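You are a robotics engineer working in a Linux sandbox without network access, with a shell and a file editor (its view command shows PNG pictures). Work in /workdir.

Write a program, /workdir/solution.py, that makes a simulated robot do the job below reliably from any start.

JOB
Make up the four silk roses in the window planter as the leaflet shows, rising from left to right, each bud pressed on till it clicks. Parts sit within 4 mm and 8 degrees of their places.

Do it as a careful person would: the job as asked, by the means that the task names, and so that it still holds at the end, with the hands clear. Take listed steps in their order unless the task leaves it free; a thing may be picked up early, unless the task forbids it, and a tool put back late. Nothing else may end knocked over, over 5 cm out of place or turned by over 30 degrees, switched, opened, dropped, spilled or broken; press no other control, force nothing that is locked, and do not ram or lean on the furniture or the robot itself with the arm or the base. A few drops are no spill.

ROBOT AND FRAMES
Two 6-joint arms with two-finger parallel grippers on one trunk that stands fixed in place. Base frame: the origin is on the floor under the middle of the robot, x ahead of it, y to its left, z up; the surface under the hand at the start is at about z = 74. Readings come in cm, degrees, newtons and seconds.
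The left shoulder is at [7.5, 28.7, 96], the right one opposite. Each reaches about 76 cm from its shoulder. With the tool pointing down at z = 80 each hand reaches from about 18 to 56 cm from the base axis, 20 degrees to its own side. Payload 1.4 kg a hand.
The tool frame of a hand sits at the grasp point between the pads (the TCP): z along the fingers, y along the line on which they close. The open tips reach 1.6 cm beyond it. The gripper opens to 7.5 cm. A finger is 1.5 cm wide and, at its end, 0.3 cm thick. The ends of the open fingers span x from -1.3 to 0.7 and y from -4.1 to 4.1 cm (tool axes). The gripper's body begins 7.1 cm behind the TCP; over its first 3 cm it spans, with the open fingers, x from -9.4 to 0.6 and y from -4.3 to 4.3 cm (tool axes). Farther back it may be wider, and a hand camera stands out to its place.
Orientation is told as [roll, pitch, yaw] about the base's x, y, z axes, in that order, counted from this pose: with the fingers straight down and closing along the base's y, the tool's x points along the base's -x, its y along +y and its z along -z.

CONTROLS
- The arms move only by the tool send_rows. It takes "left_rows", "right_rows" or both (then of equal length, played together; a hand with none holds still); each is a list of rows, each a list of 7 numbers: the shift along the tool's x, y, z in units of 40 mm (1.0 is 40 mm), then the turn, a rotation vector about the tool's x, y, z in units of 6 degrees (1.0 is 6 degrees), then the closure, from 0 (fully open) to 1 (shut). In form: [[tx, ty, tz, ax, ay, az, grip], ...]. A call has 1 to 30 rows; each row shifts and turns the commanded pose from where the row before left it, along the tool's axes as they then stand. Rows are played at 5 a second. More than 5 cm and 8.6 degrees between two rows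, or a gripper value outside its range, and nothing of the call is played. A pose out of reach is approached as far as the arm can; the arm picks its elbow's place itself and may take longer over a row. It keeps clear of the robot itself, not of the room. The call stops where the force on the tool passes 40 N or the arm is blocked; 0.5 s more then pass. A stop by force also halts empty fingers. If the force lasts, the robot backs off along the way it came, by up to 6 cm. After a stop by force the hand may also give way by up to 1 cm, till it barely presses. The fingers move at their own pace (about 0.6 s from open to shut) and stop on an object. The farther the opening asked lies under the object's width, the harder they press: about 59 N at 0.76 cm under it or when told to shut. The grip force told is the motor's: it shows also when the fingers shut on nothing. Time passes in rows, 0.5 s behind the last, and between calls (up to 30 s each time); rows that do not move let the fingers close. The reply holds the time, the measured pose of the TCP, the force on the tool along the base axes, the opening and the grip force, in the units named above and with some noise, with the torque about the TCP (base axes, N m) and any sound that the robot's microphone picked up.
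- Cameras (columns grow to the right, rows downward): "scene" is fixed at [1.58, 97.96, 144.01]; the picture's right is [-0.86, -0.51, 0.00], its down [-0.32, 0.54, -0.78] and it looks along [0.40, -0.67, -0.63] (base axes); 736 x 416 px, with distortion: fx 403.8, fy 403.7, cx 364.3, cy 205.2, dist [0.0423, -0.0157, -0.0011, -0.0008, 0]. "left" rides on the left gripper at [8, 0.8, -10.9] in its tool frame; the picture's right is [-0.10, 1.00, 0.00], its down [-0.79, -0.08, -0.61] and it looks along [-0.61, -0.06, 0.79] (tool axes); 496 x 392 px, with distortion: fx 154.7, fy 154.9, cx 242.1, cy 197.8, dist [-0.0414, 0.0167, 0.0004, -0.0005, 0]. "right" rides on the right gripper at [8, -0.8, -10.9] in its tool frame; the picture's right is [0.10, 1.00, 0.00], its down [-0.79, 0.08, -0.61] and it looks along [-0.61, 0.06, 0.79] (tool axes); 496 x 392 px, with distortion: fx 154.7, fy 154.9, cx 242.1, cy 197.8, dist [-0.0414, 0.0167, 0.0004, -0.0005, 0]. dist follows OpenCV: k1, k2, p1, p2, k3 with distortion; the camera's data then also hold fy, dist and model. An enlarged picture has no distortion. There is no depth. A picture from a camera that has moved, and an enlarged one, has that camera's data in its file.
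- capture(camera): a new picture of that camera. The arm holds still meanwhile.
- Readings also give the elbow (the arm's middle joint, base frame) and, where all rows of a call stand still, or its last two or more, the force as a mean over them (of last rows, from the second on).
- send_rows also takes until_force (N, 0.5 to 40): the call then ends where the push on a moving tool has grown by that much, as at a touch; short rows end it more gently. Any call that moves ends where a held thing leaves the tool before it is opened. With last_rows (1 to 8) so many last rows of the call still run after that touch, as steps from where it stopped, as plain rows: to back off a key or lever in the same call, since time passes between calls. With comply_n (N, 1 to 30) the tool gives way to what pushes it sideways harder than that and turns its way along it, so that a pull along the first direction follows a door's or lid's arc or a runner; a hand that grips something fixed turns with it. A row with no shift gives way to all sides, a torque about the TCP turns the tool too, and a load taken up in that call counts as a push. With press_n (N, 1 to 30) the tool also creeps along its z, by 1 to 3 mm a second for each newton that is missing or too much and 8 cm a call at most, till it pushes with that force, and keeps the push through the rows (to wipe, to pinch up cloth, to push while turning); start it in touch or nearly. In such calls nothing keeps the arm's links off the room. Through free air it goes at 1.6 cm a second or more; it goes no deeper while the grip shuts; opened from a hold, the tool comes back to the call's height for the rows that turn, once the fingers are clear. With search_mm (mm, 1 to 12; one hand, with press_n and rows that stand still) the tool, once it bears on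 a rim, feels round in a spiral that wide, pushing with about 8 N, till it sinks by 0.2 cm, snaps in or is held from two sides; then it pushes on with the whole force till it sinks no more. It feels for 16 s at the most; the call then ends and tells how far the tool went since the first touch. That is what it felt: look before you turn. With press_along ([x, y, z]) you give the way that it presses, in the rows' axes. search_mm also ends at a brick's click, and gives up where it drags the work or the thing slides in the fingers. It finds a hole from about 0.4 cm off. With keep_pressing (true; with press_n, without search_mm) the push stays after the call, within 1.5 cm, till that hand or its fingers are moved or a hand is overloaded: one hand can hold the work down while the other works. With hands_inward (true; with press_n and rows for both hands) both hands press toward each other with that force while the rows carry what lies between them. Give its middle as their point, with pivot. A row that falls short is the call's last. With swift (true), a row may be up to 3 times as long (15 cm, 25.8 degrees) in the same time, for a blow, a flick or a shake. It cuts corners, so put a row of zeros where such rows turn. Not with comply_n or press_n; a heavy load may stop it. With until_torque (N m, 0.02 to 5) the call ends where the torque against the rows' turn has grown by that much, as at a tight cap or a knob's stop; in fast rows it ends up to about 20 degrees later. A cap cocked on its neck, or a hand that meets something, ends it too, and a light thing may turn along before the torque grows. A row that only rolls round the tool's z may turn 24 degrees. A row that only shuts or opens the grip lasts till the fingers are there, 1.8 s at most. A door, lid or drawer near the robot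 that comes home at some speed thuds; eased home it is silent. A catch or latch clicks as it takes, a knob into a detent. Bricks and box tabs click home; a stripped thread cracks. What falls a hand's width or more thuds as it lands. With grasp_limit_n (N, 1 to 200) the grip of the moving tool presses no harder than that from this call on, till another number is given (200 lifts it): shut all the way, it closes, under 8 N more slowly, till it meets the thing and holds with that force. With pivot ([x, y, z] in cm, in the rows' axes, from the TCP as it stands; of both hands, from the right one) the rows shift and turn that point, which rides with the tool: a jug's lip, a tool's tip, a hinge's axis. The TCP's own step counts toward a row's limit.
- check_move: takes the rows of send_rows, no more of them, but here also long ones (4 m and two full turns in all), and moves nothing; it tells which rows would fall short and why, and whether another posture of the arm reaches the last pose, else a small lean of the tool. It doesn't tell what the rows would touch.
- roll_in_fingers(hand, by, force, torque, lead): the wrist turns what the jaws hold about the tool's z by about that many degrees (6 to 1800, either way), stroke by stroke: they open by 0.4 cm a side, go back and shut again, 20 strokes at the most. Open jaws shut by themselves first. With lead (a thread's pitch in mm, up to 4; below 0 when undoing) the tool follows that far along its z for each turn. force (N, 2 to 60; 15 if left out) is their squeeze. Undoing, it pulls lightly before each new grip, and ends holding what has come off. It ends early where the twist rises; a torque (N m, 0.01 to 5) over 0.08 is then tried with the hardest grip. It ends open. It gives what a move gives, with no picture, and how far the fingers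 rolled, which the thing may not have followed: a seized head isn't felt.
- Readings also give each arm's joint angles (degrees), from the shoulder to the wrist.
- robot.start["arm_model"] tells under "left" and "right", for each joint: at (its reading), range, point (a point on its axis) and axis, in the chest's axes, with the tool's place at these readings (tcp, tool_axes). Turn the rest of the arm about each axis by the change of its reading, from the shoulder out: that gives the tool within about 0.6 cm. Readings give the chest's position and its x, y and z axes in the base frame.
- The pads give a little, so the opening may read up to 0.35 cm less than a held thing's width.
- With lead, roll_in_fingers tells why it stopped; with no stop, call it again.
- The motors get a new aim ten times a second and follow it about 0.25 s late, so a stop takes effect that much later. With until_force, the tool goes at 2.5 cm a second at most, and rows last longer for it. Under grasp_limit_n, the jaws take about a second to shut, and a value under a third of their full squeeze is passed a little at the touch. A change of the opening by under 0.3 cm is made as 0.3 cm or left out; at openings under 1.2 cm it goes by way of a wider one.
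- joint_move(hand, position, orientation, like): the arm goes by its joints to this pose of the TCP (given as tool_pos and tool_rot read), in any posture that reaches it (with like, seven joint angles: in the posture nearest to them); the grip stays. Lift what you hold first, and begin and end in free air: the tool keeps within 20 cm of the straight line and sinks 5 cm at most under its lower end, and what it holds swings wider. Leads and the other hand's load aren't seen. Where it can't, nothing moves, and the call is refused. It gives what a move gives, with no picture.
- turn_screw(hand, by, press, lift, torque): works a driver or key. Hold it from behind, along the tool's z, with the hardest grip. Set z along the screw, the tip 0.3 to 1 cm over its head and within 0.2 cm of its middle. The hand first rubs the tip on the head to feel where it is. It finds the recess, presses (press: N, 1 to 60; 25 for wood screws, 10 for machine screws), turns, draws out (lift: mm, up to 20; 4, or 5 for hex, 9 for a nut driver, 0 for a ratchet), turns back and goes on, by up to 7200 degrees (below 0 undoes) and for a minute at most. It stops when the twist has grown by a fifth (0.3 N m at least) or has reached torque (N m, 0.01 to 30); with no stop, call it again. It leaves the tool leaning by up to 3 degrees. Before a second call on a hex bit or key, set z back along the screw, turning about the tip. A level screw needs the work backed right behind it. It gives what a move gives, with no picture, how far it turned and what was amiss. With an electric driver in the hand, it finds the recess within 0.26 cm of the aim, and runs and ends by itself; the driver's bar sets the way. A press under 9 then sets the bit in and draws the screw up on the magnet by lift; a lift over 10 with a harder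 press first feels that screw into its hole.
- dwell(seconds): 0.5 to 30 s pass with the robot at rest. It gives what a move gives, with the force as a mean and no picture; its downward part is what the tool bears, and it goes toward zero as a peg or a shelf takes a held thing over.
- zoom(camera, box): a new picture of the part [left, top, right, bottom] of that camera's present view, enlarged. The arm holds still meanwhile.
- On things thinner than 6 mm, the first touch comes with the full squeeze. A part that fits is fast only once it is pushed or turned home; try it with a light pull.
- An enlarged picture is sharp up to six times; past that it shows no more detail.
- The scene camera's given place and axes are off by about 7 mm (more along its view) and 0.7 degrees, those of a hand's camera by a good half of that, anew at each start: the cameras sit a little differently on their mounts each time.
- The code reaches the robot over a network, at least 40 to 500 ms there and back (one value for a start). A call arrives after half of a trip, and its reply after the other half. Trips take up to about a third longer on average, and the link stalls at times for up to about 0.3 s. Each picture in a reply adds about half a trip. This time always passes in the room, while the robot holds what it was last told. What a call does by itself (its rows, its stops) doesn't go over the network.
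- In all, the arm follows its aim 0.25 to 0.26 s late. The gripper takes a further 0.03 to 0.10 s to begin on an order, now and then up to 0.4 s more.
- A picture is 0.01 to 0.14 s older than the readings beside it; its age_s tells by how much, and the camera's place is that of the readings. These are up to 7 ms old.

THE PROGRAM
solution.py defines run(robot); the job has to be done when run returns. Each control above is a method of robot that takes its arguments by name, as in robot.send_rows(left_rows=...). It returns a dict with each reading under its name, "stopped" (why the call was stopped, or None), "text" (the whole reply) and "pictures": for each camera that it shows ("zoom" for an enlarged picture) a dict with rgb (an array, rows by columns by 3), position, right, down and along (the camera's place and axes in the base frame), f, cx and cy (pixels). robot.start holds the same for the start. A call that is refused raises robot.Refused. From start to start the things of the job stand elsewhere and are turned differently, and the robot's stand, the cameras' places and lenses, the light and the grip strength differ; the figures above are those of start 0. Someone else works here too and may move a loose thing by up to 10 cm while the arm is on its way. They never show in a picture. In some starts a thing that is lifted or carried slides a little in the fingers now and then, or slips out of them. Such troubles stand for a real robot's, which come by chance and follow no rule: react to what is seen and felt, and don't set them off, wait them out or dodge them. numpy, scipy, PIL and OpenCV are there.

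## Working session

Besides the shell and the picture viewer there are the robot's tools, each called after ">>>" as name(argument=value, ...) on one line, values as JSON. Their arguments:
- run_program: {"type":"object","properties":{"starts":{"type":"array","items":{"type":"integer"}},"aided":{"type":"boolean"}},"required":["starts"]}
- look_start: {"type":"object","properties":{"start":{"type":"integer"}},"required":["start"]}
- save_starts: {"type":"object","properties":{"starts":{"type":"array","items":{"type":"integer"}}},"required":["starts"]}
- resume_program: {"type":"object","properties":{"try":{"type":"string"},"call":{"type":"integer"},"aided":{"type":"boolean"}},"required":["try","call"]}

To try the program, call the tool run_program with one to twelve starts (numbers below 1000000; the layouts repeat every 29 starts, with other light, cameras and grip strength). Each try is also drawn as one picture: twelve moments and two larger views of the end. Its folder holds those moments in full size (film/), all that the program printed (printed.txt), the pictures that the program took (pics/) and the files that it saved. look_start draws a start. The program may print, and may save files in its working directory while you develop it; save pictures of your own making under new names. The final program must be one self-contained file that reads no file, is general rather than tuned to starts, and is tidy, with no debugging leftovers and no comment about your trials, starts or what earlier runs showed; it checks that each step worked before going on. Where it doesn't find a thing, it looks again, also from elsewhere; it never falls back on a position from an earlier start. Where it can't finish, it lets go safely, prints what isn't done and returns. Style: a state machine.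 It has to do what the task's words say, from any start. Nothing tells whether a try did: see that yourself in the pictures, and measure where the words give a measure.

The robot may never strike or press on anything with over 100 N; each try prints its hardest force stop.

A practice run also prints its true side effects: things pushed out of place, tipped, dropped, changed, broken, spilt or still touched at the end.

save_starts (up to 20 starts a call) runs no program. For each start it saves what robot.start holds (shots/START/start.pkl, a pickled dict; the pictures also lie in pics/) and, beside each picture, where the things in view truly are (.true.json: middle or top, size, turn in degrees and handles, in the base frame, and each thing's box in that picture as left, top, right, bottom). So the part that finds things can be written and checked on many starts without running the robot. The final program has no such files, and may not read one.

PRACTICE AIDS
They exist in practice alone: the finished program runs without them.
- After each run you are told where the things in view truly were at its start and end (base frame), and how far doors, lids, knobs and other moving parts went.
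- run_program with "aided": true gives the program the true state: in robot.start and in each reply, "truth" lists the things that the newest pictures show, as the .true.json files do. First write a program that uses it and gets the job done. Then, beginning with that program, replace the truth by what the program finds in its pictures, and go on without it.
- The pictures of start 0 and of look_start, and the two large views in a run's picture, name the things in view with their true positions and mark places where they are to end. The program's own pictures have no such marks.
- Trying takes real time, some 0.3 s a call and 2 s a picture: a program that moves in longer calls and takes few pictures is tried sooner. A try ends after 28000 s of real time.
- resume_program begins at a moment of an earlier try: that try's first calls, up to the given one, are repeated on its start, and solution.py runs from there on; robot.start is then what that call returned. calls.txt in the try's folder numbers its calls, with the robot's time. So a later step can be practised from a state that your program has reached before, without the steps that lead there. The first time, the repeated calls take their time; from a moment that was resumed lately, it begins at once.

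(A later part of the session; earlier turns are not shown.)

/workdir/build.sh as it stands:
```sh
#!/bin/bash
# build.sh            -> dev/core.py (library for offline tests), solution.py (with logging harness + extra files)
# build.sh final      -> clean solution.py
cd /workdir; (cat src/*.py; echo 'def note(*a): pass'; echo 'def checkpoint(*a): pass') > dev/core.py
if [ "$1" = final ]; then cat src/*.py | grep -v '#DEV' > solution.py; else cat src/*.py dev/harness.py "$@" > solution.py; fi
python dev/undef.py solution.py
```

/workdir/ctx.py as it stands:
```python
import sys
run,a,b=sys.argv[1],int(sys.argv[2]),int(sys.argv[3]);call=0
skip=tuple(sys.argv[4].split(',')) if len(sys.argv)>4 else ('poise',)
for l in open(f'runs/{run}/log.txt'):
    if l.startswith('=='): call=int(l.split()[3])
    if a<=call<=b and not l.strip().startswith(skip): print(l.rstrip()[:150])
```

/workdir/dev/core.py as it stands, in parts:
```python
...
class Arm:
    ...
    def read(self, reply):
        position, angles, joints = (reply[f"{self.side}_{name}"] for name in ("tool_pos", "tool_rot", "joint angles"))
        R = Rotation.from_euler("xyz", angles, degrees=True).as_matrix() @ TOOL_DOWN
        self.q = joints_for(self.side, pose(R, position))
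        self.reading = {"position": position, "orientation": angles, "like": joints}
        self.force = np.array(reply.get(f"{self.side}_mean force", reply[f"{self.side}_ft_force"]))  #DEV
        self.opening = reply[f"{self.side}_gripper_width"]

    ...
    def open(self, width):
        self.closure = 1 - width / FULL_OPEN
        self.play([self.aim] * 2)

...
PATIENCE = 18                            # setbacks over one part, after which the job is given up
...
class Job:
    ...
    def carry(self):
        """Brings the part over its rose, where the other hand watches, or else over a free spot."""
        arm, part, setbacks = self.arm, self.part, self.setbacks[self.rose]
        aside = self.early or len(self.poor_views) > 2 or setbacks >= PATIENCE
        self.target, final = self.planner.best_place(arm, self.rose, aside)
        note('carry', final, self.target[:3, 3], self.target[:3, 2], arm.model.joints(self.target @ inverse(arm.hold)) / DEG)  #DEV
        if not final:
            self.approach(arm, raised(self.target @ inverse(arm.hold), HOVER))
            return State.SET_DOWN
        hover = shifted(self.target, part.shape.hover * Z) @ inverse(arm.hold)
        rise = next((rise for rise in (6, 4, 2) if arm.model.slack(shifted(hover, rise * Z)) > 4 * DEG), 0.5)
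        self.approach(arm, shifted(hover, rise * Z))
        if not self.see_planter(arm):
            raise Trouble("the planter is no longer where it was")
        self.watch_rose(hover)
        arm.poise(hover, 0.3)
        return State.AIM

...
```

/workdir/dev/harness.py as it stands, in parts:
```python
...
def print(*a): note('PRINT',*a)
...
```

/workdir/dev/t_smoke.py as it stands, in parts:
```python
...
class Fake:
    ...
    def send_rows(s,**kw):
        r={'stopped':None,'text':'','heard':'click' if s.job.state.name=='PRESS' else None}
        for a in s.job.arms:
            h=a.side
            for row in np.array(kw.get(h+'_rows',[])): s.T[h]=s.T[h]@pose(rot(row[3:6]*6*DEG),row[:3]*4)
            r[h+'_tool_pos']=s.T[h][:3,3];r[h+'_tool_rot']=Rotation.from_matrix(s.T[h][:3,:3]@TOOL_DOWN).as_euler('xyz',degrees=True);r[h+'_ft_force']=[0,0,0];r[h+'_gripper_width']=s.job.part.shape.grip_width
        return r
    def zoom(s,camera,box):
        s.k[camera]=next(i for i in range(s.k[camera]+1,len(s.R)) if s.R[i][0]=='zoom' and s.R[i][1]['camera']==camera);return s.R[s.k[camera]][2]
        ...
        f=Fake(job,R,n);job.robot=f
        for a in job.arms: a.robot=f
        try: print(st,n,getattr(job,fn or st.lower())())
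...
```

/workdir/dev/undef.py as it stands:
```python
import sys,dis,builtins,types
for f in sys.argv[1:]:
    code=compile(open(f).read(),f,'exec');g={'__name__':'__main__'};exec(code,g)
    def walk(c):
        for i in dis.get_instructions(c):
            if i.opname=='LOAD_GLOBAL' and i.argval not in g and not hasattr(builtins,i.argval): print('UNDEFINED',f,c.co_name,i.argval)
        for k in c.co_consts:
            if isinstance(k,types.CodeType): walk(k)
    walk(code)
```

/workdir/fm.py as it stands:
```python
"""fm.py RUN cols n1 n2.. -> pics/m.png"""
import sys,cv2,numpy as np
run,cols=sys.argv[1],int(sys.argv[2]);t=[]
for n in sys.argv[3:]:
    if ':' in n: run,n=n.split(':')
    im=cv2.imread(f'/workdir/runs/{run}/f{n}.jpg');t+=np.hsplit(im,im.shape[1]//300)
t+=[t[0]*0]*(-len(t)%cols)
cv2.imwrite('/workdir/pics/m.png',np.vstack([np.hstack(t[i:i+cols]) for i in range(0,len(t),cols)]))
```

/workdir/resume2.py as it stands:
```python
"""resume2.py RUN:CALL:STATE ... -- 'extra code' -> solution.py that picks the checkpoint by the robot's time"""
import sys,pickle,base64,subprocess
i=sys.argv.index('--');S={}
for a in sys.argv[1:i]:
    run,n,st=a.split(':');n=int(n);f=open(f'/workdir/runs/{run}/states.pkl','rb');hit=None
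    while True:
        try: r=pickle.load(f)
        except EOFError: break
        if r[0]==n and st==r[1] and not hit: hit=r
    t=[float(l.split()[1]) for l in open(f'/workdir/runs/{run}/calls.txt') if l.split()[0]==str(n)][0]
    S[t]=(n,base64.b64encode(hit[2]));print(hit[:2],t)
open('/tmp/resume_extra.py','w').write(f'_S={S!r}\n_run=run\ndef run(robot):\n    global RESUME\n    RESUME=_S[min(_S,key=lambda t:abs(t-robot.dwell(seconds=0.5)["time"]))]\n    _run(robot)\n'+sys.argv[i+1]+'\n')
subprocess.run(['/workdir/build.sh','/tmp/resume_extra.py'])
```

```bash
cd /workdir/dev && python - <<'EOF'
s=open('t_smoke.py').read()
s=s.replace("r[h+'_ft_force']=[0,0,0];","r[h+'_ft_force']=[0,0,0];r[h+'_joint angles']=[0]*7;")
s=s.replace("    def zoom(s","    def joint_move(s,hand,position,orientation,like): return s.send_rows()\n    def zoom(s")
s=s.replace("for a in job.arms: a.robot=f","for a in job.arms: a.robot=f;a.reading=dict(position=0,orientation=0,like=0);a.q=a.aim")
open('t_smoke.py','w').write(s)
EOF
timeout 550 python t_smoke.py 024_start56 | grep -v "^   " | tail -30
```

```text
CHOOSE 83 State.PICK
CHOOSE 800 State.PICK
PICK 83 trouble the short stem is no longer where it was
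PICK 732 trouble the pink bud is no longer where it was
CARRY 93 State.AIM
CARRY 776 State.AIM
AIM 98 State.THREAD
AIM 781 State.THREAD
THREAD 103 State.RELEASE
THREAD 786 State.PRESS
PRESS 703 State.STRAIGHTEN
PRESS 788 State.STRAIGHTEN
RELEASE 795 State.RELEASE
RELEASE 107 State.CHECK
RELEASE 795 State.CHECK
CHECK 110 State.CHOOSE
CHECK 798 State.CHOOSE
CHECK 798 State.STRAIGHTEN
SET_DOWN 340 trouble the leaf sprig has not stayed as it was set down
SET_DOWN 340 trouble the leaf sprig has not stayed as it was set down
RECOVER 349 State.SEARCH
RECOVER 349 State.SEARCH
```

```bash
cd /workdir && python resume2.py 030_start150:607:THREAD -- 'STOP=lambda job,done: done>=13
def patch(job):
    for a in job.arms: a.read(job.robot.start)' && tail -5 solution.py | cut -c1-200
```

```text
(607, 'THREAD') 1351.6
    RESUME=_S[min(_S,key=lambda t:abs(t-robot.dwell(seconds=0.5)["time"]))]
    _run(robot)
STOP=lambda job,done: done>=13
def patch(job):
    for a in job.arms: a.read(job.robot.start)
```

>>> resume_program(try="030_start150", call=607)

```text
start 150: the program ran to its end; ended at 2017 s after 312 calls; force stops 0; side effects: none; picture: runs/034_start150/film.png
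truly, at the start (base frame, cm): window planter middle [47.0, 15.5, 76.5], turned -110.0 degrees; short rose stem middle [46.2, 45.0, 81.4], turned -103.0 degrees; leaf sprig middle [46.2, 60.3, 76.0], turned -101.0 degrees; rose calyx middle [57.9, 38.9, 74.8], turned -159.0 degrees; yellow petal ring middle [59.1, -12.8, 75.2], turned -97.0 degrees; middle rose stem middle [48.2, 53.7, 82.4], turned -103.0 degrees; leaf sprig middle [31.1, 57.0, 76.0], turned -103.0 degrees; rose calyx middle [25.6, 18.2, 74.8], turned 177.0 degrees; pink petal ring middle [54.0, -32.2, 75.2], turned 2.0 degrees; tall rose stem middle [45.3, 40.6, 83.4], turned -103.0 degrees; leaf sprig middle [60.3, 53.9, 76.0], turned -129.0 degrees; rose calyx middle [40.6, -10.6, 74.8], turned -43.0 degrees; red petal ring middle [35.7, -37.5, 75.2], turned 120.0 degrees; tallest rose stem middle [47.2, 49.3, 84.4], turned -103.0 degrees; leaf sprig middle [27.7, 36.4, 76.0], turned -66.0 degrees; rose calyx middle [29.7, 1.7, 75.3], turned 138.0 degrees
truly, at the end (base frame, cm): window planter middle [47.0, 15.5, 76.5], turned -110.0 degrees; short rose stem middle [51.2, 26.8, 82.0], turned -119.0 degrees; leaf sprig middle [51.2, 26.8, 83.2], turned -60.0 degrees; rose calyx middle [51.0, 26.7, 86.0], turned -163.0 degrees; yellow petal ring middle [51.2, 26.8, 88.0], turned -6.0 degrees; middle rose stem middle [48.4, 19.3, 83.0], turned -124.0 degrees; leaf sprig middle [48.4, 19.3, 85.2], turned 120.0 degrees; rose calyx middle [48.4, 19.1, 88.0], turned -103.0 degrees; pink petal ring middle [54.0, -32.2, 75.2], turned 2.0 degrees; tall rose stem middle [45.6, 11.8, 84.0], turned -165.0 degrees; leaf sprig middle [42.8, 4.3, 89.2], turned 128.0 degrees; rose calyx middle [45.8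, 11.8, 90.0], turned -9.0 degrees; red petal ring middle [35.7, -37.5, 75.2], turned 120.0 degrees; tallest rose stem middle [42.9, 4.3, 85.0], turned -155.0 degrees; leaf sprig middle [45.7, 11.8, 87.2], turned -61.0 degrees; rose calyx middle [42.9, 4.1, 92.0], turned -93.0 degrees
```

```bash
cd /workdir; cut -c1-170 runs/034_start150/log.txt | head -120
```

```text
== THREAD call 607 t 1352 cpu 0 done 11
thread -0.70 [ 0.3  -0.16  0.82] [-0.4  1.1  3.1]
 tremble [-0.05 -0.09  0.05] [ 1.1 -1.5 -0.7]
thread -1.30 [-0.05 -0.08  0.02] [-1.  -0.7  1.3]
thread -2.20 [-0.04 -0.1   0.04] [-0.8  0.3  1.5]
thread -3.70 [-0.02 -0.19  0.25] [-0.6 -0.8  1.4]
 pair <0.55 3.8/6.4 d0.14 #1> <0.75 16.5/21.6 d0.13 #2> [ 0.02 -0.03 -0.05] [0.09 0.5  0.12] sight [13.57 -1.61  1.84]
 offset [0.04 0.53 0.16] res 0.00
beside -1.06
PRINT thread: the calyx has missed the stem
== RECOVER call 613 t 1364 cpu 1 done 11
planter there <0.00 0.0/0.0 d0.15 #3>
planter there <0.41 1.8/3.9 d0.15 #4>
== CARRY call 618 t 1368 cpu 1 done 11
carry False [54.5  -1.03 75.7 ] [-0.81 -0.59  0.02] [-42.43  67.32  52.92  45.58 -13.14 100.15]
lag 0.19
lag 0.34
== SET_DOWN call 623 t 1414 cpu 54 done 11
lag 0.38
poise [-0.25  0.29 -0.08]
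lag 0.30
poise [ 0.29 -0.02 -0.08]
lag 0.55
poise [ 0.13 -0.06  0.53]
down -0.30 -0.44 [-1.1  1.3  3.6]
down -0.60 -0.12 [-0.6 -0.6  3.6]
down -0.90 0.16 [-0.8 -0.7  4.1]
down -1.30 0.58 [-0.4  0.2  2.9]
confirm <0.90 10.8/11.5 d0.15 #5> [ 0.15 -0.09  0.03]
== CHOOSE call 634 t 1434 cpu 54 done 11
choose calyx [54.14 -1.66 75.02] tilt 96.33 right 32.33
== PICK call 634 t 1434 cpu 101 done 11
ANCHOR moved [-0.01 -0.04  0.38 -0.53  0.03  0.03]
lag 0.17
lag 0.63
planter there <0.87 11.7/12.9 d0.09 #6>
confirm <0.33 3.9/11.4 d0.21 #7> [-0.    0.21  0.03]
PRINT pick: the calyx is no longer where it was
== RECOVER call 641 t 1481 cpu 101 done 11
planter there <0.00 0.0/0.0 d0.15 #8>
planter there <0.89 12.2/13.2 d0.09 #9>
== SEARCH call 646 t 1484 cpu 101 done 11
viewpoint right 7.04 [ -6.03 -18.36  15.15]
lag 0.18
viewpoint right 7.06 [-17.43   0.16  17.63]
ANCHOR moved [ 0.07 -0.06  0.43 -0.28  0.09  0.15]
lag 0.23
viewpoint left 7.51 [-0.47 25.56 18.43]
lag 0.15
lag 0.11
viewpoint left 8.37 [-7.91 12.78 23.22]
lag 0.15
best calyx <0.80 11.1/13.1 11.3/12.6 5.7/6.3 5.2/9.1 d0.02 #10> [54.09 -1.51 74.94] -0.04
found calyx [54.09 -1.51 74.94] 50.84 <0.80 11.1/13.1 11.3/12.6 5.7/6.3 5.2/9.1 d0.02 #10>
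== CHOOSE call 660 t 1509 cpu 104 done 11
choose calyx [54.09 -1.51 74.94] tilt 50.84 left 4.89
== PICK call 660 t 1509 cpu 105 done 11
lag 0.48
planter there <0.89 5.9/6.1 d0.09 #11>
confirm <0.94 11.2/11.5 d0.15 #12> [-0.08 -0.21 -0.04]
lag 0.32
poise [-0.04 -0.21  0.24]
lag 0.95
poise [-0.13  0.35 -0.87]
lag 0.08
poise [ 0.05 -0.03  0.05]
confirm <0.95 11.0/11.1 d0.14 #13> [ 0.13  0.15 -0.02]
confirm <0.92 10.7/11.2 d0.13 #14> [ 0.02  0.08 -0.07]
at grasp [-0.21 -0.04  0.1 ]
gripped 2.05 [-0.   -0.05 -0.09]
 see <0.49 3.1/5.9 d0.14 #15> [-0.07  0.07  0.01]
 measure <0.49 3.1/5.9 d0.14 #16>
hold [ 1.45 -0.23 -1.45] at [-0.73 -0.12  1.05] 2.05
== CARRY call 673 t 1535 cpu 105 done 11
carry True [42.63  4.27 91.27] [0. 0. 1.] [-36.46  25.13  84.3   47.01   3.21  25.74]
lag 0.22
planter there <0.85 3.3/3.4 d0.13 #17>
viewpoint right 7.52 [-21.02 -17.98   7.35]
lag 0.22
lag 0.21
poise [-0.13  0.16  0.06]
== AIM call 679 t 1551 cpu 106 done 11
 see <0.54 3.4/5.7 d0.13 #18> [ 0.03 -0.    0.06]
 see <0.72 2.7/3.2 d0.15 #19> [-0.25  0.26 -0.06]
 measure <0.59 3.0/5.8 2.5/3.0 d0.03 #20>
hold [-2.6  -2.21 -0.01] at [-0.74 -0.11  0.99] 2.02
 pair <0.53 3.4/5.8 d0.13 #21> <0.89 12.1/13.2 d0.14 #22> [-0.01 -0.    0.01] [ 0.19  0.38 -0.1 ] sight [  5.94 -11.53 -16.78]
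 pair <0.66 2.5/3.2 d0.15 #23> <0.91 12.5/13.2 d0.15 #24> [-0.25  0.26 -0.06] [-0.32  0.4   0.12] sight [ 20.99  18.21 -13.61]
 offset [ 0.2   0.39 -0.03] res 0.02
aim off [ 0.26  0.24 -0.15] 3.11
lag 0.17
poise [-0.05 -0.01 -0.17]
lag 0.15
poise [-0.02  0.14 -0.06]
lag 0.17
poise [ 0.1  -0.04  0.14]
== THREAD call 684 t 1562 cpu 107 done 11
thread -0.70 [ 0.39 -0.36  0.93] [ 2.1 -1.9  4.3]
 tremble [ 0.24 -0.26  0.9 ] [-1.   0.   1.6]
PRINT thread: the calyx is caught 3.6 cm above its seat
== RECOVER call 686 t 1568 cpu 107 done 11
planter there <0.78 2.8/3.1 d0.13 #25>
planter there <0.88 10.6/11.6 d0.11 #26>
== CARRY call 691 t 1571 cpu 107 done 11
carry True [42.63  4.27 91.27] [0. 0. 1.] [-36.54  28.23  79.26  51.59   0.76  14.44]
lag 0.19
lag 0.17
planter there <0.83 2.4/2.4 d0.13 #27>
viewpoint right 9.61 [-14.37 -24.97   8.5 ]
lag 0.31
lag 0.17
poise [ 0.03 -0.02 -0.17]
== AIM call 699 t 1591 cpu 107 done 11
 see <0.51 3.2/5.7 d0.14 #28> [-0.01  0.01  0.01]
 see <0.58 2.5/3.7 d0.15 #29> [-0.2   0.11  0.02]
 measure <0.59 3.1/5.7 2.2/2.8 d0.03 #30>
hold [-1.16  0.81 -3.24] at [-0.74 -0.11  0.99] 2.02
 pair <0.56 3.6/5.9 d0.13 #31> <0.86 15.4/17.4 d0.14 #32> [-0. -0. -0.] [0.18 0.1  0.05] sight [  7.49  -9.92 -16.95]
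 pair <0.68 2.2/2.8 d0.15 #33> <0.89 6.5/6.8 d0.14 #34> [-0.2   0.11  0.02] [-0.04 -0.05  0.06] sight [ 14.34  24.9  -14.7 ]
 offset [ 0.26  0.01 -0.07] res 0.01
```

```bash
cd /workdir && tail -n +121 runs/034_start150/log.txt | grep -v "^lag\|^poise\|^ see\|^ pair\|^ measure\|viewpoint\|planter there\|^down\|^confirm" | cut -c1-150 | head -150; grep -c ANCHOR runs/034_start150/log.txt; grep "^lag" runs/034_start150/log.txt | sort -k2 -n | tail -4
```

```text
aim off [0.23 0.02 0.1 ] 0.61
hold [-1.32  0.33 -0.66] at [-0.73 -0.12  0.98] 2.02
 offset [ 0.19 -0.07 -0.03] res 0.01
aim off [ 0.15 -0.27 -0.22] 1.21
== THREAD call 709 t 1612 cpu 109 done 11
thread -0.70 [ 0.33 -0.25  0.9 ] [ 1.7 -1.8  4. ]
 tremble [ 0.28 -0.38  0.92] [ 1.6 -0.9  3.6]
PRINT thread: the calyx is caught 3.6 cm above its seat
== RECOVER call 711 t 1618 cpu 109 done 11
== CARRY call 716 t 1621 cpu 109 done 11
carry True [42.63  4.27 91.27] [0. 0. 1.] [-36.37  27.82  79.99  50.64  -0.36   7.11]
== AIM call 724 t 1641 cpu 109 done 11
hold [ 0.9   5.12 -0.66] at [-0.74 -0.11  0.96] 2.02
 offset [0.1  0.02 0.06] res 0.02
aim off [ 0.3  -0.08  0.2 ] 5.32
hold [-0.05  4.88  0.2 ] at [-0.77 -0.05  0.93] 2.02
 offset [0.07 0.01 0.1 ] res 0.02
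aim off [ 0.1  -0.17 -0.17] 4.99
== THREAD call 734 t 1664 cpu 111 done 11
thread -0.70 [ 0.64 -0.42  0.69] [ 0.7 -1.   2.7]
 tremble [ 0.32 -0.24  0.34] [ 1.3 -1.5  0.8]
thread -1.30 [ 0.45 -0.25  0.34] [ 1.8 -1.   0.6]
thread -2.20 [ 0.43 -0.33  0.24] [ 0.9 -0.5  0.7]
thread -3.70 [ 0.5  -0.36  0.36] [ 0.5 -0.6  1.4]
 offset [-0.22 -0.07 -0.16] res 0.00
beside 0.35
beside None
== RELEASE call 741 t 1675 cpu 111 done 11
SOUND heard: thud
== CHECK call 744 t 1680 cpu 111 done 11
sits None None
PRINT check: the calyx doesn't show on its seat
== RECOVER call 746 t 1680 cpu 111 done 11
== CHECK call 748 t 1682 cpu 111 done 11
twist <0.46 2.4/4.7 d0.15 #66> -20.37 [0. 0. 0. 0. 0. 0. 0. 0.]
sits None None
PRINT check: the calyx doesn't show on its seat
== RECOVER call 752 t 1685 cpu 112 done 11
== CHECK call 754 t 1688 cpu 112 done 11
twist <0.21 2.3/10.2 d0.15 #70> -26.30 [0. 0. 0. 0. 0. 0. 0. 0.]
sits None None
PRINT check: the calyx doesn't show on its seat
== RECOVER call 758 t 1693 cpu 113 done 11
== CHECK call 760 t 1696 cpu 113 done 11
twist <0.19 2.1/10.6 d0.15 #74> 11.49 [0. 0. 0. 0. 0. 0. 0. 0.]
sits None None
PRINT check: the calyx doesn't show on its seat
== RECOVER call 765 t 1704 cpu 113 done 11
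== SEARCH call 769 t 1707 cpu 114 done 11
ANCHOR moved [ 0.04 -0.39  0.51 -0.26 -0.01 -0.03]
best calyx <0.86 9.8/11.5 5.5/5.8 6.7/7.9 d0.07 #80> [42.85 -9.27 74.75] -0.05
found calyx [42.85 -9.27 74.75] 0.00 <0.86 9.8/11.5 5.5/5.8 6.7/7.9 d0.07 #80>
== CHOOSE call 785 t 1742 cpu 116 done 11
choose calyx [42.85 -9.27 74.75] tilt 0.00 left 3.92
== PICK call 785 t 1742 cpu 117 done 11
at grasp [-0.22  0.16 -0.4 ]
at grasp [-0.03  0.14 -0.38]
at grasp [-0.01  0.04  0.15]
gripped 3.12 [0.27 0.01 0.3 ]
hold [ 0.85 -0.56  0.06] at [-0.4  -0.22  0.77] 3.12
== CARRY call 807 t 1791 cpu 118 done 11
carry True [42.63  4.27 91.27] [0. 0. 1.] [-35.71  30.21  76.37  53.28  -0.19   1.48]
ANCHOR moved [-0.01  0.15 -0.34 -0.12  0.03  0.02]
== AIM call 813 t 1806 cpu 118 done 11
PRINT aim: the calyx doesn't show in the hand
== RECOVER call 815 t 1806 cpu 118 done 11
== CARRY call 820 t 1810 cpu 118 done 11
carry True [42.63  4.27 91.27] [0. 0. 1.] [-35.71  30.21  76.37  53.28  -0.19   1.48]
== AIM call 828 t 1830 cpu 119 done 11
hold [0.19 0.12 0.16] at [-0.25 -0.17  0.84] 3.12
 offset [ 0.16 -0.05 -0.22] res 0.11
aim off [ 0.32 -0.19 -0.13] 0.36
== THREAD call 833 t 1841 cpu 120 done 11
thread -0.70 [ 0.07 -0.08 -0.06] [ 2.8 -1.5  1.2]
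thread -1.30 [ 0.    0.07 -0.19] [ 0.  -1.4  0.3]
thread -2.20 [ 0.04 -0.01 -0.21] [ 1.3 -2.   1.6]
thread -3.70 [ 0.3  -0.16  0.42] [ 2.5 -1.5  5.2]
 offset [ 0.03  0.17 -0.08] res 0.00
beside 0.01
beside None
== RELEASE call 839 t 1848 cpu 120 done 11
== CHECK call 842 t 1854 cpu 120 done 11
 offset [-0.06 -0.01  0.05] res 0.09
sits [-0.06 -0.01  0.05] [ 0.65  0.52 -0.37]
== CHOOSE call 844 t 1854 cpu 120 done 12
choose yellow petal ring [ 58.86 -12.8   75.14] tilt 0.00 right 4.64
== PICK call 844 t 1854 cpu 126 done 12
ANCHOR moved [-0.01  0.05 -0.32  0.16 -0.   -0.01]
at grasp [-0.01  0.17  0.21]
at grasp [ 0.24 -0.08  0.14]
gripped 5.37 [-0.13 -0.14  0.09]
hold [ 0.18  0.64 -0.13] at [-0.19  0.01  0.69] 5.37
== CARRY call 864 t 1901 cpu 127 done 12
carry False [ 46.48 -10.5   74.  ] [0. 0. 1.] [ 17.94  36.16 120.74 -15.82 -28.42 -33.62]
== SET_DOWN call 866 t 1910 cpu 132 done 12
== CHOOSE call 874 t 1925 cpu 132 done 12
choose yellow petal ring [ 46.88 -10.21  75.44] tilt 1.25 left 0.36
== PICK call 874 t 1925 cpu 133 done 12
at grasp [-0.16 -0.02 -0.25]
at grasp [ 0.33 -0.1   0.25]
at grasp [ 0.07 -0.13  0.07]
gripped 5.52 [-0.   -0.07  0.13]
hold [ 0.02 -0.35  0.18] at [-0.26  0.01  0.69] 5.52
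== CARRY call 898 t 1977 cpu 134 done 12
carry True [50.97 26.78 86.87] [0. 0. 1.] [ -7.31  17.71 109.02  14.98 -11.65 -14.79]
== AIM call 905 t 1997 cpu 135 done 12
hold [-0.29 -0.1   0.25] at [-0.27  0.09  0.7 ] 5.52
 offset [-0.31  0.01  0.3 ] res 0.02
aim off [-0.34 -0.16  0.19] 0.43
== THREAD call 910 t 2007 cpu 135 done 12
thread -0.70 [0.11 0.04 0.16] [0.2 0.  1.3]
thread -1.30 [ 0.14 -0.03  0.22] [-0.8 -0.4  2.4]
thread -2.10 [0.15 0.08 0.2 ] [-0.5 -0.2  1.3]
== RELEASE call 913 t 2012 cpu 135 done 12
== CHECK call 916 t 2016 cpu 135 done 12
 offset [ 0.   -0.04  0.01] res 0.02
sits [ 0.   -0.04  0.01] [ 0.92 -0.46 -0.38]
== CHOOSE call 918 t 2016 cpu 135 done 13
stopped by harness
END done 13 t 2016.30 cpu 135.17
5
lag 0.63
lag 0.67
lag 0.73
lag 0.95
```

```bash
cd /workdir && python ctx.py 034_start150 734 741 | cut -c1-170; python fm.py 034_start150 2 20 30 >/dev/null; cp pics/m.png pics/m1.png; python fm.py 034_start150 4 21 22 23 24 59 60 61 62; python -c "
import cv2,numpy as np
a=cv2.imread('pics/m1.png');b=cv2.imread('pics/m.png');print(a.shape,b.shape);cv2.imwrite('pics/m.png',np.vstack([a,b]))"
```

```text
== THREAD call 734 t 1664 cpu 111 done 11
thread -0.70 [ 0.64 -0.42  0.69] [ 0.7 -1.   2.7]
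 tremble [ 0.32 -0.24  0.34] [ 1.3 -1.5  0.8]
thread -1.30 [ 0.45 -0.25  0.34] [ 1.8 -1.   0.6]
thread -2.20 [ 0.43 -0.33  0.24] [ 0.9 -0.5  0.7]
thread -3.70 [ 0.5  -0.36  0.36] [ 0.5 -0.6  1.4]
 pair <0.60 2.7/4.1 d0.14 #59> <0.73 20.2/27.2 d0.13 #60> [-0.03 -0.02 -0.01] [-0.27 -0.08 -0.15] sight [ 9.41 -9.61 -9.48]
 offset [-0.22 -0.07 -0.16] res 0.00
beside 0.35
 pair <0.00 0.0/0.0 d0.15 #61> <0.58 10.3/17.3 d0.15 #62> [0. 0. 0.] [-0.43  0.06  0.02] sight [  2.3   30.1  -14.42]
beside None
== RELEASE call 741 t 1675 cpu 111 done 11
SOUND heard: thud
(600, 600, 3) (600, 1200, 3)Traceback (most recent call last):
  File "<string>", line 3, in <module>
    a=cv2.imread('pics/m1.png');b=cv2.imread('pics/m.png');print(a.shape,b.shape);cv2.imwrite('pics/m.png',np.vstack([a,b]))
                                                                                                           ~~~~~~~~~^^^^^^^
    return _nx.concatenate(arrs, 0, dtype=dtype, casting=casting)
           ~~~~~~~~~~~~~~~^^^^^^^^^^^^^^^^^^^^^^^^^^^^^^^^^^^^^^^
ValueError: all the input array dimensions except for the concatenation axis must match exactly, but along dimension 1, the array at index 0 has size 600 and the array at index 1 has size 1200
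```

View /workdir/pics/m.png

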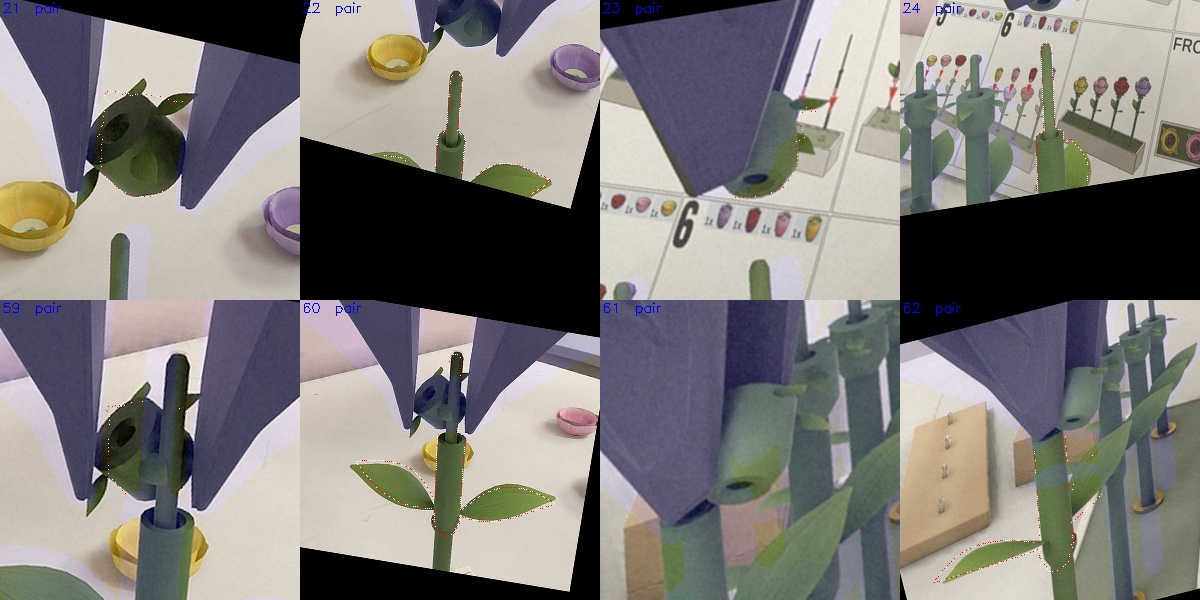

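```bash
cd /workdir && grep -n "CALYX\b" src/25_shapes.py; sed -n 1,110p src/25_shapes.py; cat > dev/t_cal.py <<'EOF'
import glob,re,sys
rows=[]
for f in sorted(glob.glob('/workdir/runs/0[23]*/log.txt')):
    if f.split('/')[3][:3]<'024': continue
    cur=None
    for l in open(f):
        if l.startswith('choose'):
            cur=None
            if 'calyx' in l: cur=dict(run=f.split('/')[3],tilt=float(l.split('tilt')[1].split()[0]),see=[],ev=[]);rows.append(cur)
        elif cur is not None:
            if l.startswith('gripped'): cur['open']=float(l.split()[1])
            if l.startswith(' measure') and len(cur['see'])<3 and 'sits' not in cur['ev']: cur['see'].append(float(l.split('<')[1].split()[0]))
            if l.startswith('PRINT'): cur['ev'].append(l.split('calyx')[-1].strip()[:14])
            if l.startswith('== SET_DOWN'): cur['ev'].append('down')
            if l.startswith('sits ['): cur['ev'].append('sits')
rows=[r for r in rows if 'open' in r]
print(len(rows))
for r in rows:
    if r['open']<3.0 or r['tilt']>20 or (r['see'] and min(r['see'])<0.62): print(r['run'],r['tilt'],r['open'],r['see'],r['ev'])
EOF
python dev/t_cal.py
```

```text
92:CALYX = Shape("calyx", [[(0.6, 0), (0.88, 0.35), (0.9, 1.6)]],
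# ---------------------------------------------------------------------------------------------
# The kit's parts. Each has its origin at the middle of its foot and z along its hole.
# ---------------------------------------------------------------------------------------------

@dataclass
class Piece:
    """A convex piece of a thing, its colour, and how far its true outline may be from this one."""
    points: np.ndarray
    colour: int
    roughness: float


def above(pieces, height):
    """What shows of an upright thing's pieces above a height."""
    return [Piece(np.maximum(piece.points, [-np.inf, -np.inf, height]), piece.colour, piece.roughness)
            for piece in pieces if piece.points[:, 2].max() > height + 0.1]


def leaf(heading, root, tip, width, arch, peak):
    """A blade from root to tip (each radius and height), as two convex halves."""
    s = np.linspace(0, 1, 11)[:, None]
    root, tip = np.array([root[0], 0, root[1]]), np.array([tip[0], 0, tip[1]])
    face = np.cross(unit(tip - root), Y)
    rib = root + s * (tip - root) + arch * 4 * s * (1 - s) * face
    half = (width / 2 * np.sin(np.pi * s ** peak) + 0.02) * Y
    blade = np.stack([rib - half, rib - 0.04 * face, rib + half], 1) @ about(2, heading).T
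    return [blade[:6].reshape(-1, 3), blade[5:].reshape(-1, 3)]


class Shape:
    """A turned body (convex profiles of radius and height) with any leaves set evenly round it."""

    def __init__(self, name, profiles, grip_width, grip_heights, depth, gap=1.5, grip_force=25, roughness=0.035,
                 lying=90, leaves=0, **blade):
        self.name, self.roughness, self.leaves = name, roughness, leaves
        self.grip_width, self.grip_force = grip_width, grip_force
        self.grip_heights = grip_heights                            # where it may be gripped, each with its cost
        self.open_width = grip_width + 1.6
        self.depth = depth               # how far its foot goes past the stem's tip or the socket's rim
        self.hover = depth + gap         # how high over its seat it is lined up
        self.lying = about(1, lying * DEG)                          # its attitude when laid on its side
        self.body = [lathe(profile) for profile in profiles]
        self.blades = [half for k in range(leaves) for half in leaf(2 * np.pi * (k / leaves + 0.25), **blade)]
        self.radii, self.heights = np.concatenate(profiles).T
        self.height = self.heights.max()
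        self.middle = self.height / 2 * Z
        rings = [(self.radius_at(z), z) for z in np.linspace(0, self.height, int(self.height / 0.35) + 1)]
        self.core = np.concatenate([lathe([(r, z)], int(r * 14) + 3) for r, z in rings])
        self.skin = np.concatenate([self.core, *self.blades])
        self.extent = norm(self.skin - self.middle).max()
        ribs = [half[7::9] for half in self.blades]
        self.marrow = np.concatenate([thinned(self.core * 0.95 + 0.05 * self.middle, 24), *ribs, *ribs])
        around = self.core + 0.7 * unit(self.core - np.clip(self.core, 0.8 * Z, (self.height - 0.8) * Z))
        self.halo = thinned(around[cKDTree(self.skin).query(around)[0] > 0.5], 24)

    def radius_at(self, z):
        return np.interp(z, self.heights, self.radii)

    def pieces(self, colour, T=np.eye(4)):
        return ([Piece(transform(T, points), colour, self.roughness) for points in self.body]
                + [Piece(transform(T, points), colour, 0.07) for points in self.blades])

    def slips(self):
        """Moves about or along its own axis that it may have made in the fingers, and that would show."""
        if self.leaves:
            return spun(np.radians([0, 24, -24]))
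        return pose(np.eye(3), np.outer([0, -1, -2, 1], self.height / 12 * Z))

    def attitudes(self):
        """Rotations that cover every way in which it can lie."""
        step = np.pi / np.ceil(np.pi / min(1.3 / self.extent, 18 * DEG))
        spins = np.arange(0, 2 * np.pi / self.leaves, step) if self.leaves else [0]
        angles = [(heading, tilt, spin) for tilt in np.arange(0, np.pi + 0.01, step) for spin in spins
                  for heading in np.linspace(0, 2 * np.pi, int(2 * np.pi * abs(np.sin(tilt)) / step) + 2)[:-1]]
        return Rotation.from_euler("ZYZ", angles).as_matrix()


SPIKE = 7.2                              # a stem's thin end, from its collar to its tip


def stem_shape(name, length):
    collar = length - SPIKE
    return Shape(name, [[(0.25, 0), (0.395, 0.2), (0.395, collar - 0.6)],
                        [(0.395, collar - 0.6), (0.59, collar - 0.2), (0.59, collar)],
                        [(0.215, collar), (0.215, length - 0.2), (0.15, length - 0.06), (0.03, length)]],
                 grip_width=0.43, grip_heights={length - 3.0: 0, length - 5.0: 0.7}, depth=3.6)


STEMS = [stem_shape(f"{name} stem", 13.2 + 2 * i) for i, name in enumerate(("short", "middle", "tall", "tallest"))]
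SPRIG = Shape("leaf sprig", [[(0.54, 0), (0.54, 4.0)]], grip_width=1.08, grip_heights={3.1: 0, 2.4: 0.7}, depth=7.4,
              lying=103, leaves=2, root=(0.46, 0.48), tip=(4.2, 2.01), width=2.14, arch=0.265, peak=0.93)
CALYX = Shape("calyx", [[(0.6, 0), (0.88, 0.35), (0.9, 1.6)]],
              grip_width=3.3, grip_heights={1.25: 0, 0.5: 6}, depth=3.4, grip_force=15,
              lying=89, leaves=5, root=(0.9, 1.39), tip=(1.8, 1.17), width=0.55, arch=0.04, peak=0.65)
CALYX_TOP = lathe([(1.2, 0.5), (1.2, 2.2)])                         # its flat top, with a margin
RING = Shape("petal ring", [[(0.95, 0), (2.03, 0.6), (2.56, 1.1), (2.8, 2.15), (2.57, 2.39)]],
             grip_width=5.6, grip_heights={2.0: 0, 1.4: 6}, depth=1.8, grip_force=12, roughness=0.1)
BUD = Shape("bud", [[(0.82, 0), (1.18, 0.6), (1.37, 1.1), (1.57, 2.2), (1.54, 3.46), (1.37, 3.59)]],
            grip_width=3.1, grip_heights={2.8: 0}, depth=1.1, gap=3.8, grip_force=50, roughness=0.06)
ROSE_COLOURS = [YELLOW, PINK, RED, VIOLET]                          # from left to right
COLOUR_NAMES = {GREEN: "", YELLOW: "yellow ", PINK: "pink ", RED: "red ", VIOLET: "violet "}

PLANTER_HALF = np.array([16.0, 4.0])
SOCKETS = np.array([[x, 0.0, 5.0] for x in (-12, -4, 4, 12)])       # from left to right
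SOCKET_RIMS = [Piece(lathe([(0.9, -0.14), (0.9, 0)]) + socket, YELLOW, 0.04) for socket in SOCKETS]
MOSS = corners([-16.5, -4.5, 4.0], [16.5, 4.5, 5.3])
LEAF_HEADING = 50 * DEG                                             # a sprig's turn against the planter
RACK_HALF = np.array([9.0, 3.0])
RACK_HOLES = np.array([[x, 0.0, 0.8] for x in (-6.75, -2.25, 2.25, 6.75)])
TRAY_HALVES = np.array([(13.2, 2.6), (12.3, 2.6), (10.9, 3.05)])
233
024_start37 0.0 2.11 [] ['']
024_start37 56.32 1.85 [0.38, 0.56, 0.59] ['PRINT aim: the', 'PRINT carry: t', "doesn't show o", "doesn't show o"]
024_start86 0.0 3.18 [0.94, 0.42] ["doesn't show", 'down', 'has not stayed']
024_start88 51.97 3.09 [0.8, 0.79, 0.79] ['sits']
024_start97 52.08 3.32 [0.69, 0.55, 0.82] ['sits']
027_start117 49.07 3.31 [0.91, 0.78, 0.83] ['sits']
027_start121 64.99 3.33 [0.64, 0.88, 0.77] ['sits']
027_start123 42.4 3.13 [0.84, 0.79, 0.8] ['sits']
027_start123 59.61 2.29 [] ["doesn't show i", 'down', 'has not stayed']
027_start123 53.35 3.29 [0.73, 0.75, 0.76] ['sits']
027_start127 0.24 3.18 [0.55, 0.96, 0.79] ['sits']
029_start128 53.47 3.22 [0.92, 0.91, 0.82] ["doesn't show i", 'sits']
029_start129 54.38 3.31 [0.9] ['down']
029_start131 0.0 3.17 [0.92, 0.93, 0.6] ['sits']
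029_start136 0.0 0.36 [] ['']
029_start136 101.14 0.0 [] ['']
029_start136 178.86 1.69 [0.78] ['down', 'has not stayed']
029_start136 51.77 3.3 [0.86, 0.72, 0.82] ['sits']
030_start143 0.0 2.11 [] ['']
030_start143 53.91 3.31 [0.67] ['down']
030_start144 0.0 3.2 [0.94, 0.53] ["doesn't show", 'down', 'has not stayed']
030_start146 49.84 2.26 [] ['PRINT pick: th']
030_start146 51.02 3.04 [0.82, 0.76, 0.77] ['is caught 2.2 ', 'sits']
030_start149 0.0 2.3 [] ['']
030_start149 55.7 3.35 [0.89, 0.79, 0.69] ["doesn't show", "doesn't show", "doesn't show i", 'down']
030_start150 65.78 3.3 [0.71, 0.76, 0.73] ['is caught 2.7 ', "doesn't show i", 'is caught 2.7 ', 'down']
030_start150 105.12 3.32 [0.76, 0.76, 0.6] ["doesn't show i", "doesn't show o", "doesn't show o", "doesn't show o", "doesn't show o"]
030_start150 45.54 0.04 [] ['']
032_start150 49.44 1.89 [0.8] ['down', 'has not stayed']
032_start150 52.65 3.3 [0.81, 0.74, 0.85] ['sits']
034_start150 50.84 2.05 [0.49, 0.59, 0.59] ['is caught 3.6 ', 'is caught 3.6 ', "doesn't show o", "doesn't show o", "doesn't show o", "doesn't show o"]
```

```bash
cd /workdir && python - <<'EOF'
import sys;sys.path.insert(0,'dev');from ed import *
sub(80,'''        aside = self.early or len(self.poor_views) > 2 or setbacks >= PATIENCE
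''','''        askew = arm.opening < part.shape.grip_width - 0.7
        aside = self.early or askew or len(self.poor_views) > 2 or setbacks >= PATIENCE
''')
EOF
./build.sh; rm -rf dev/src_035; cp -r src dev/src_035
```

```text
(no output)
```

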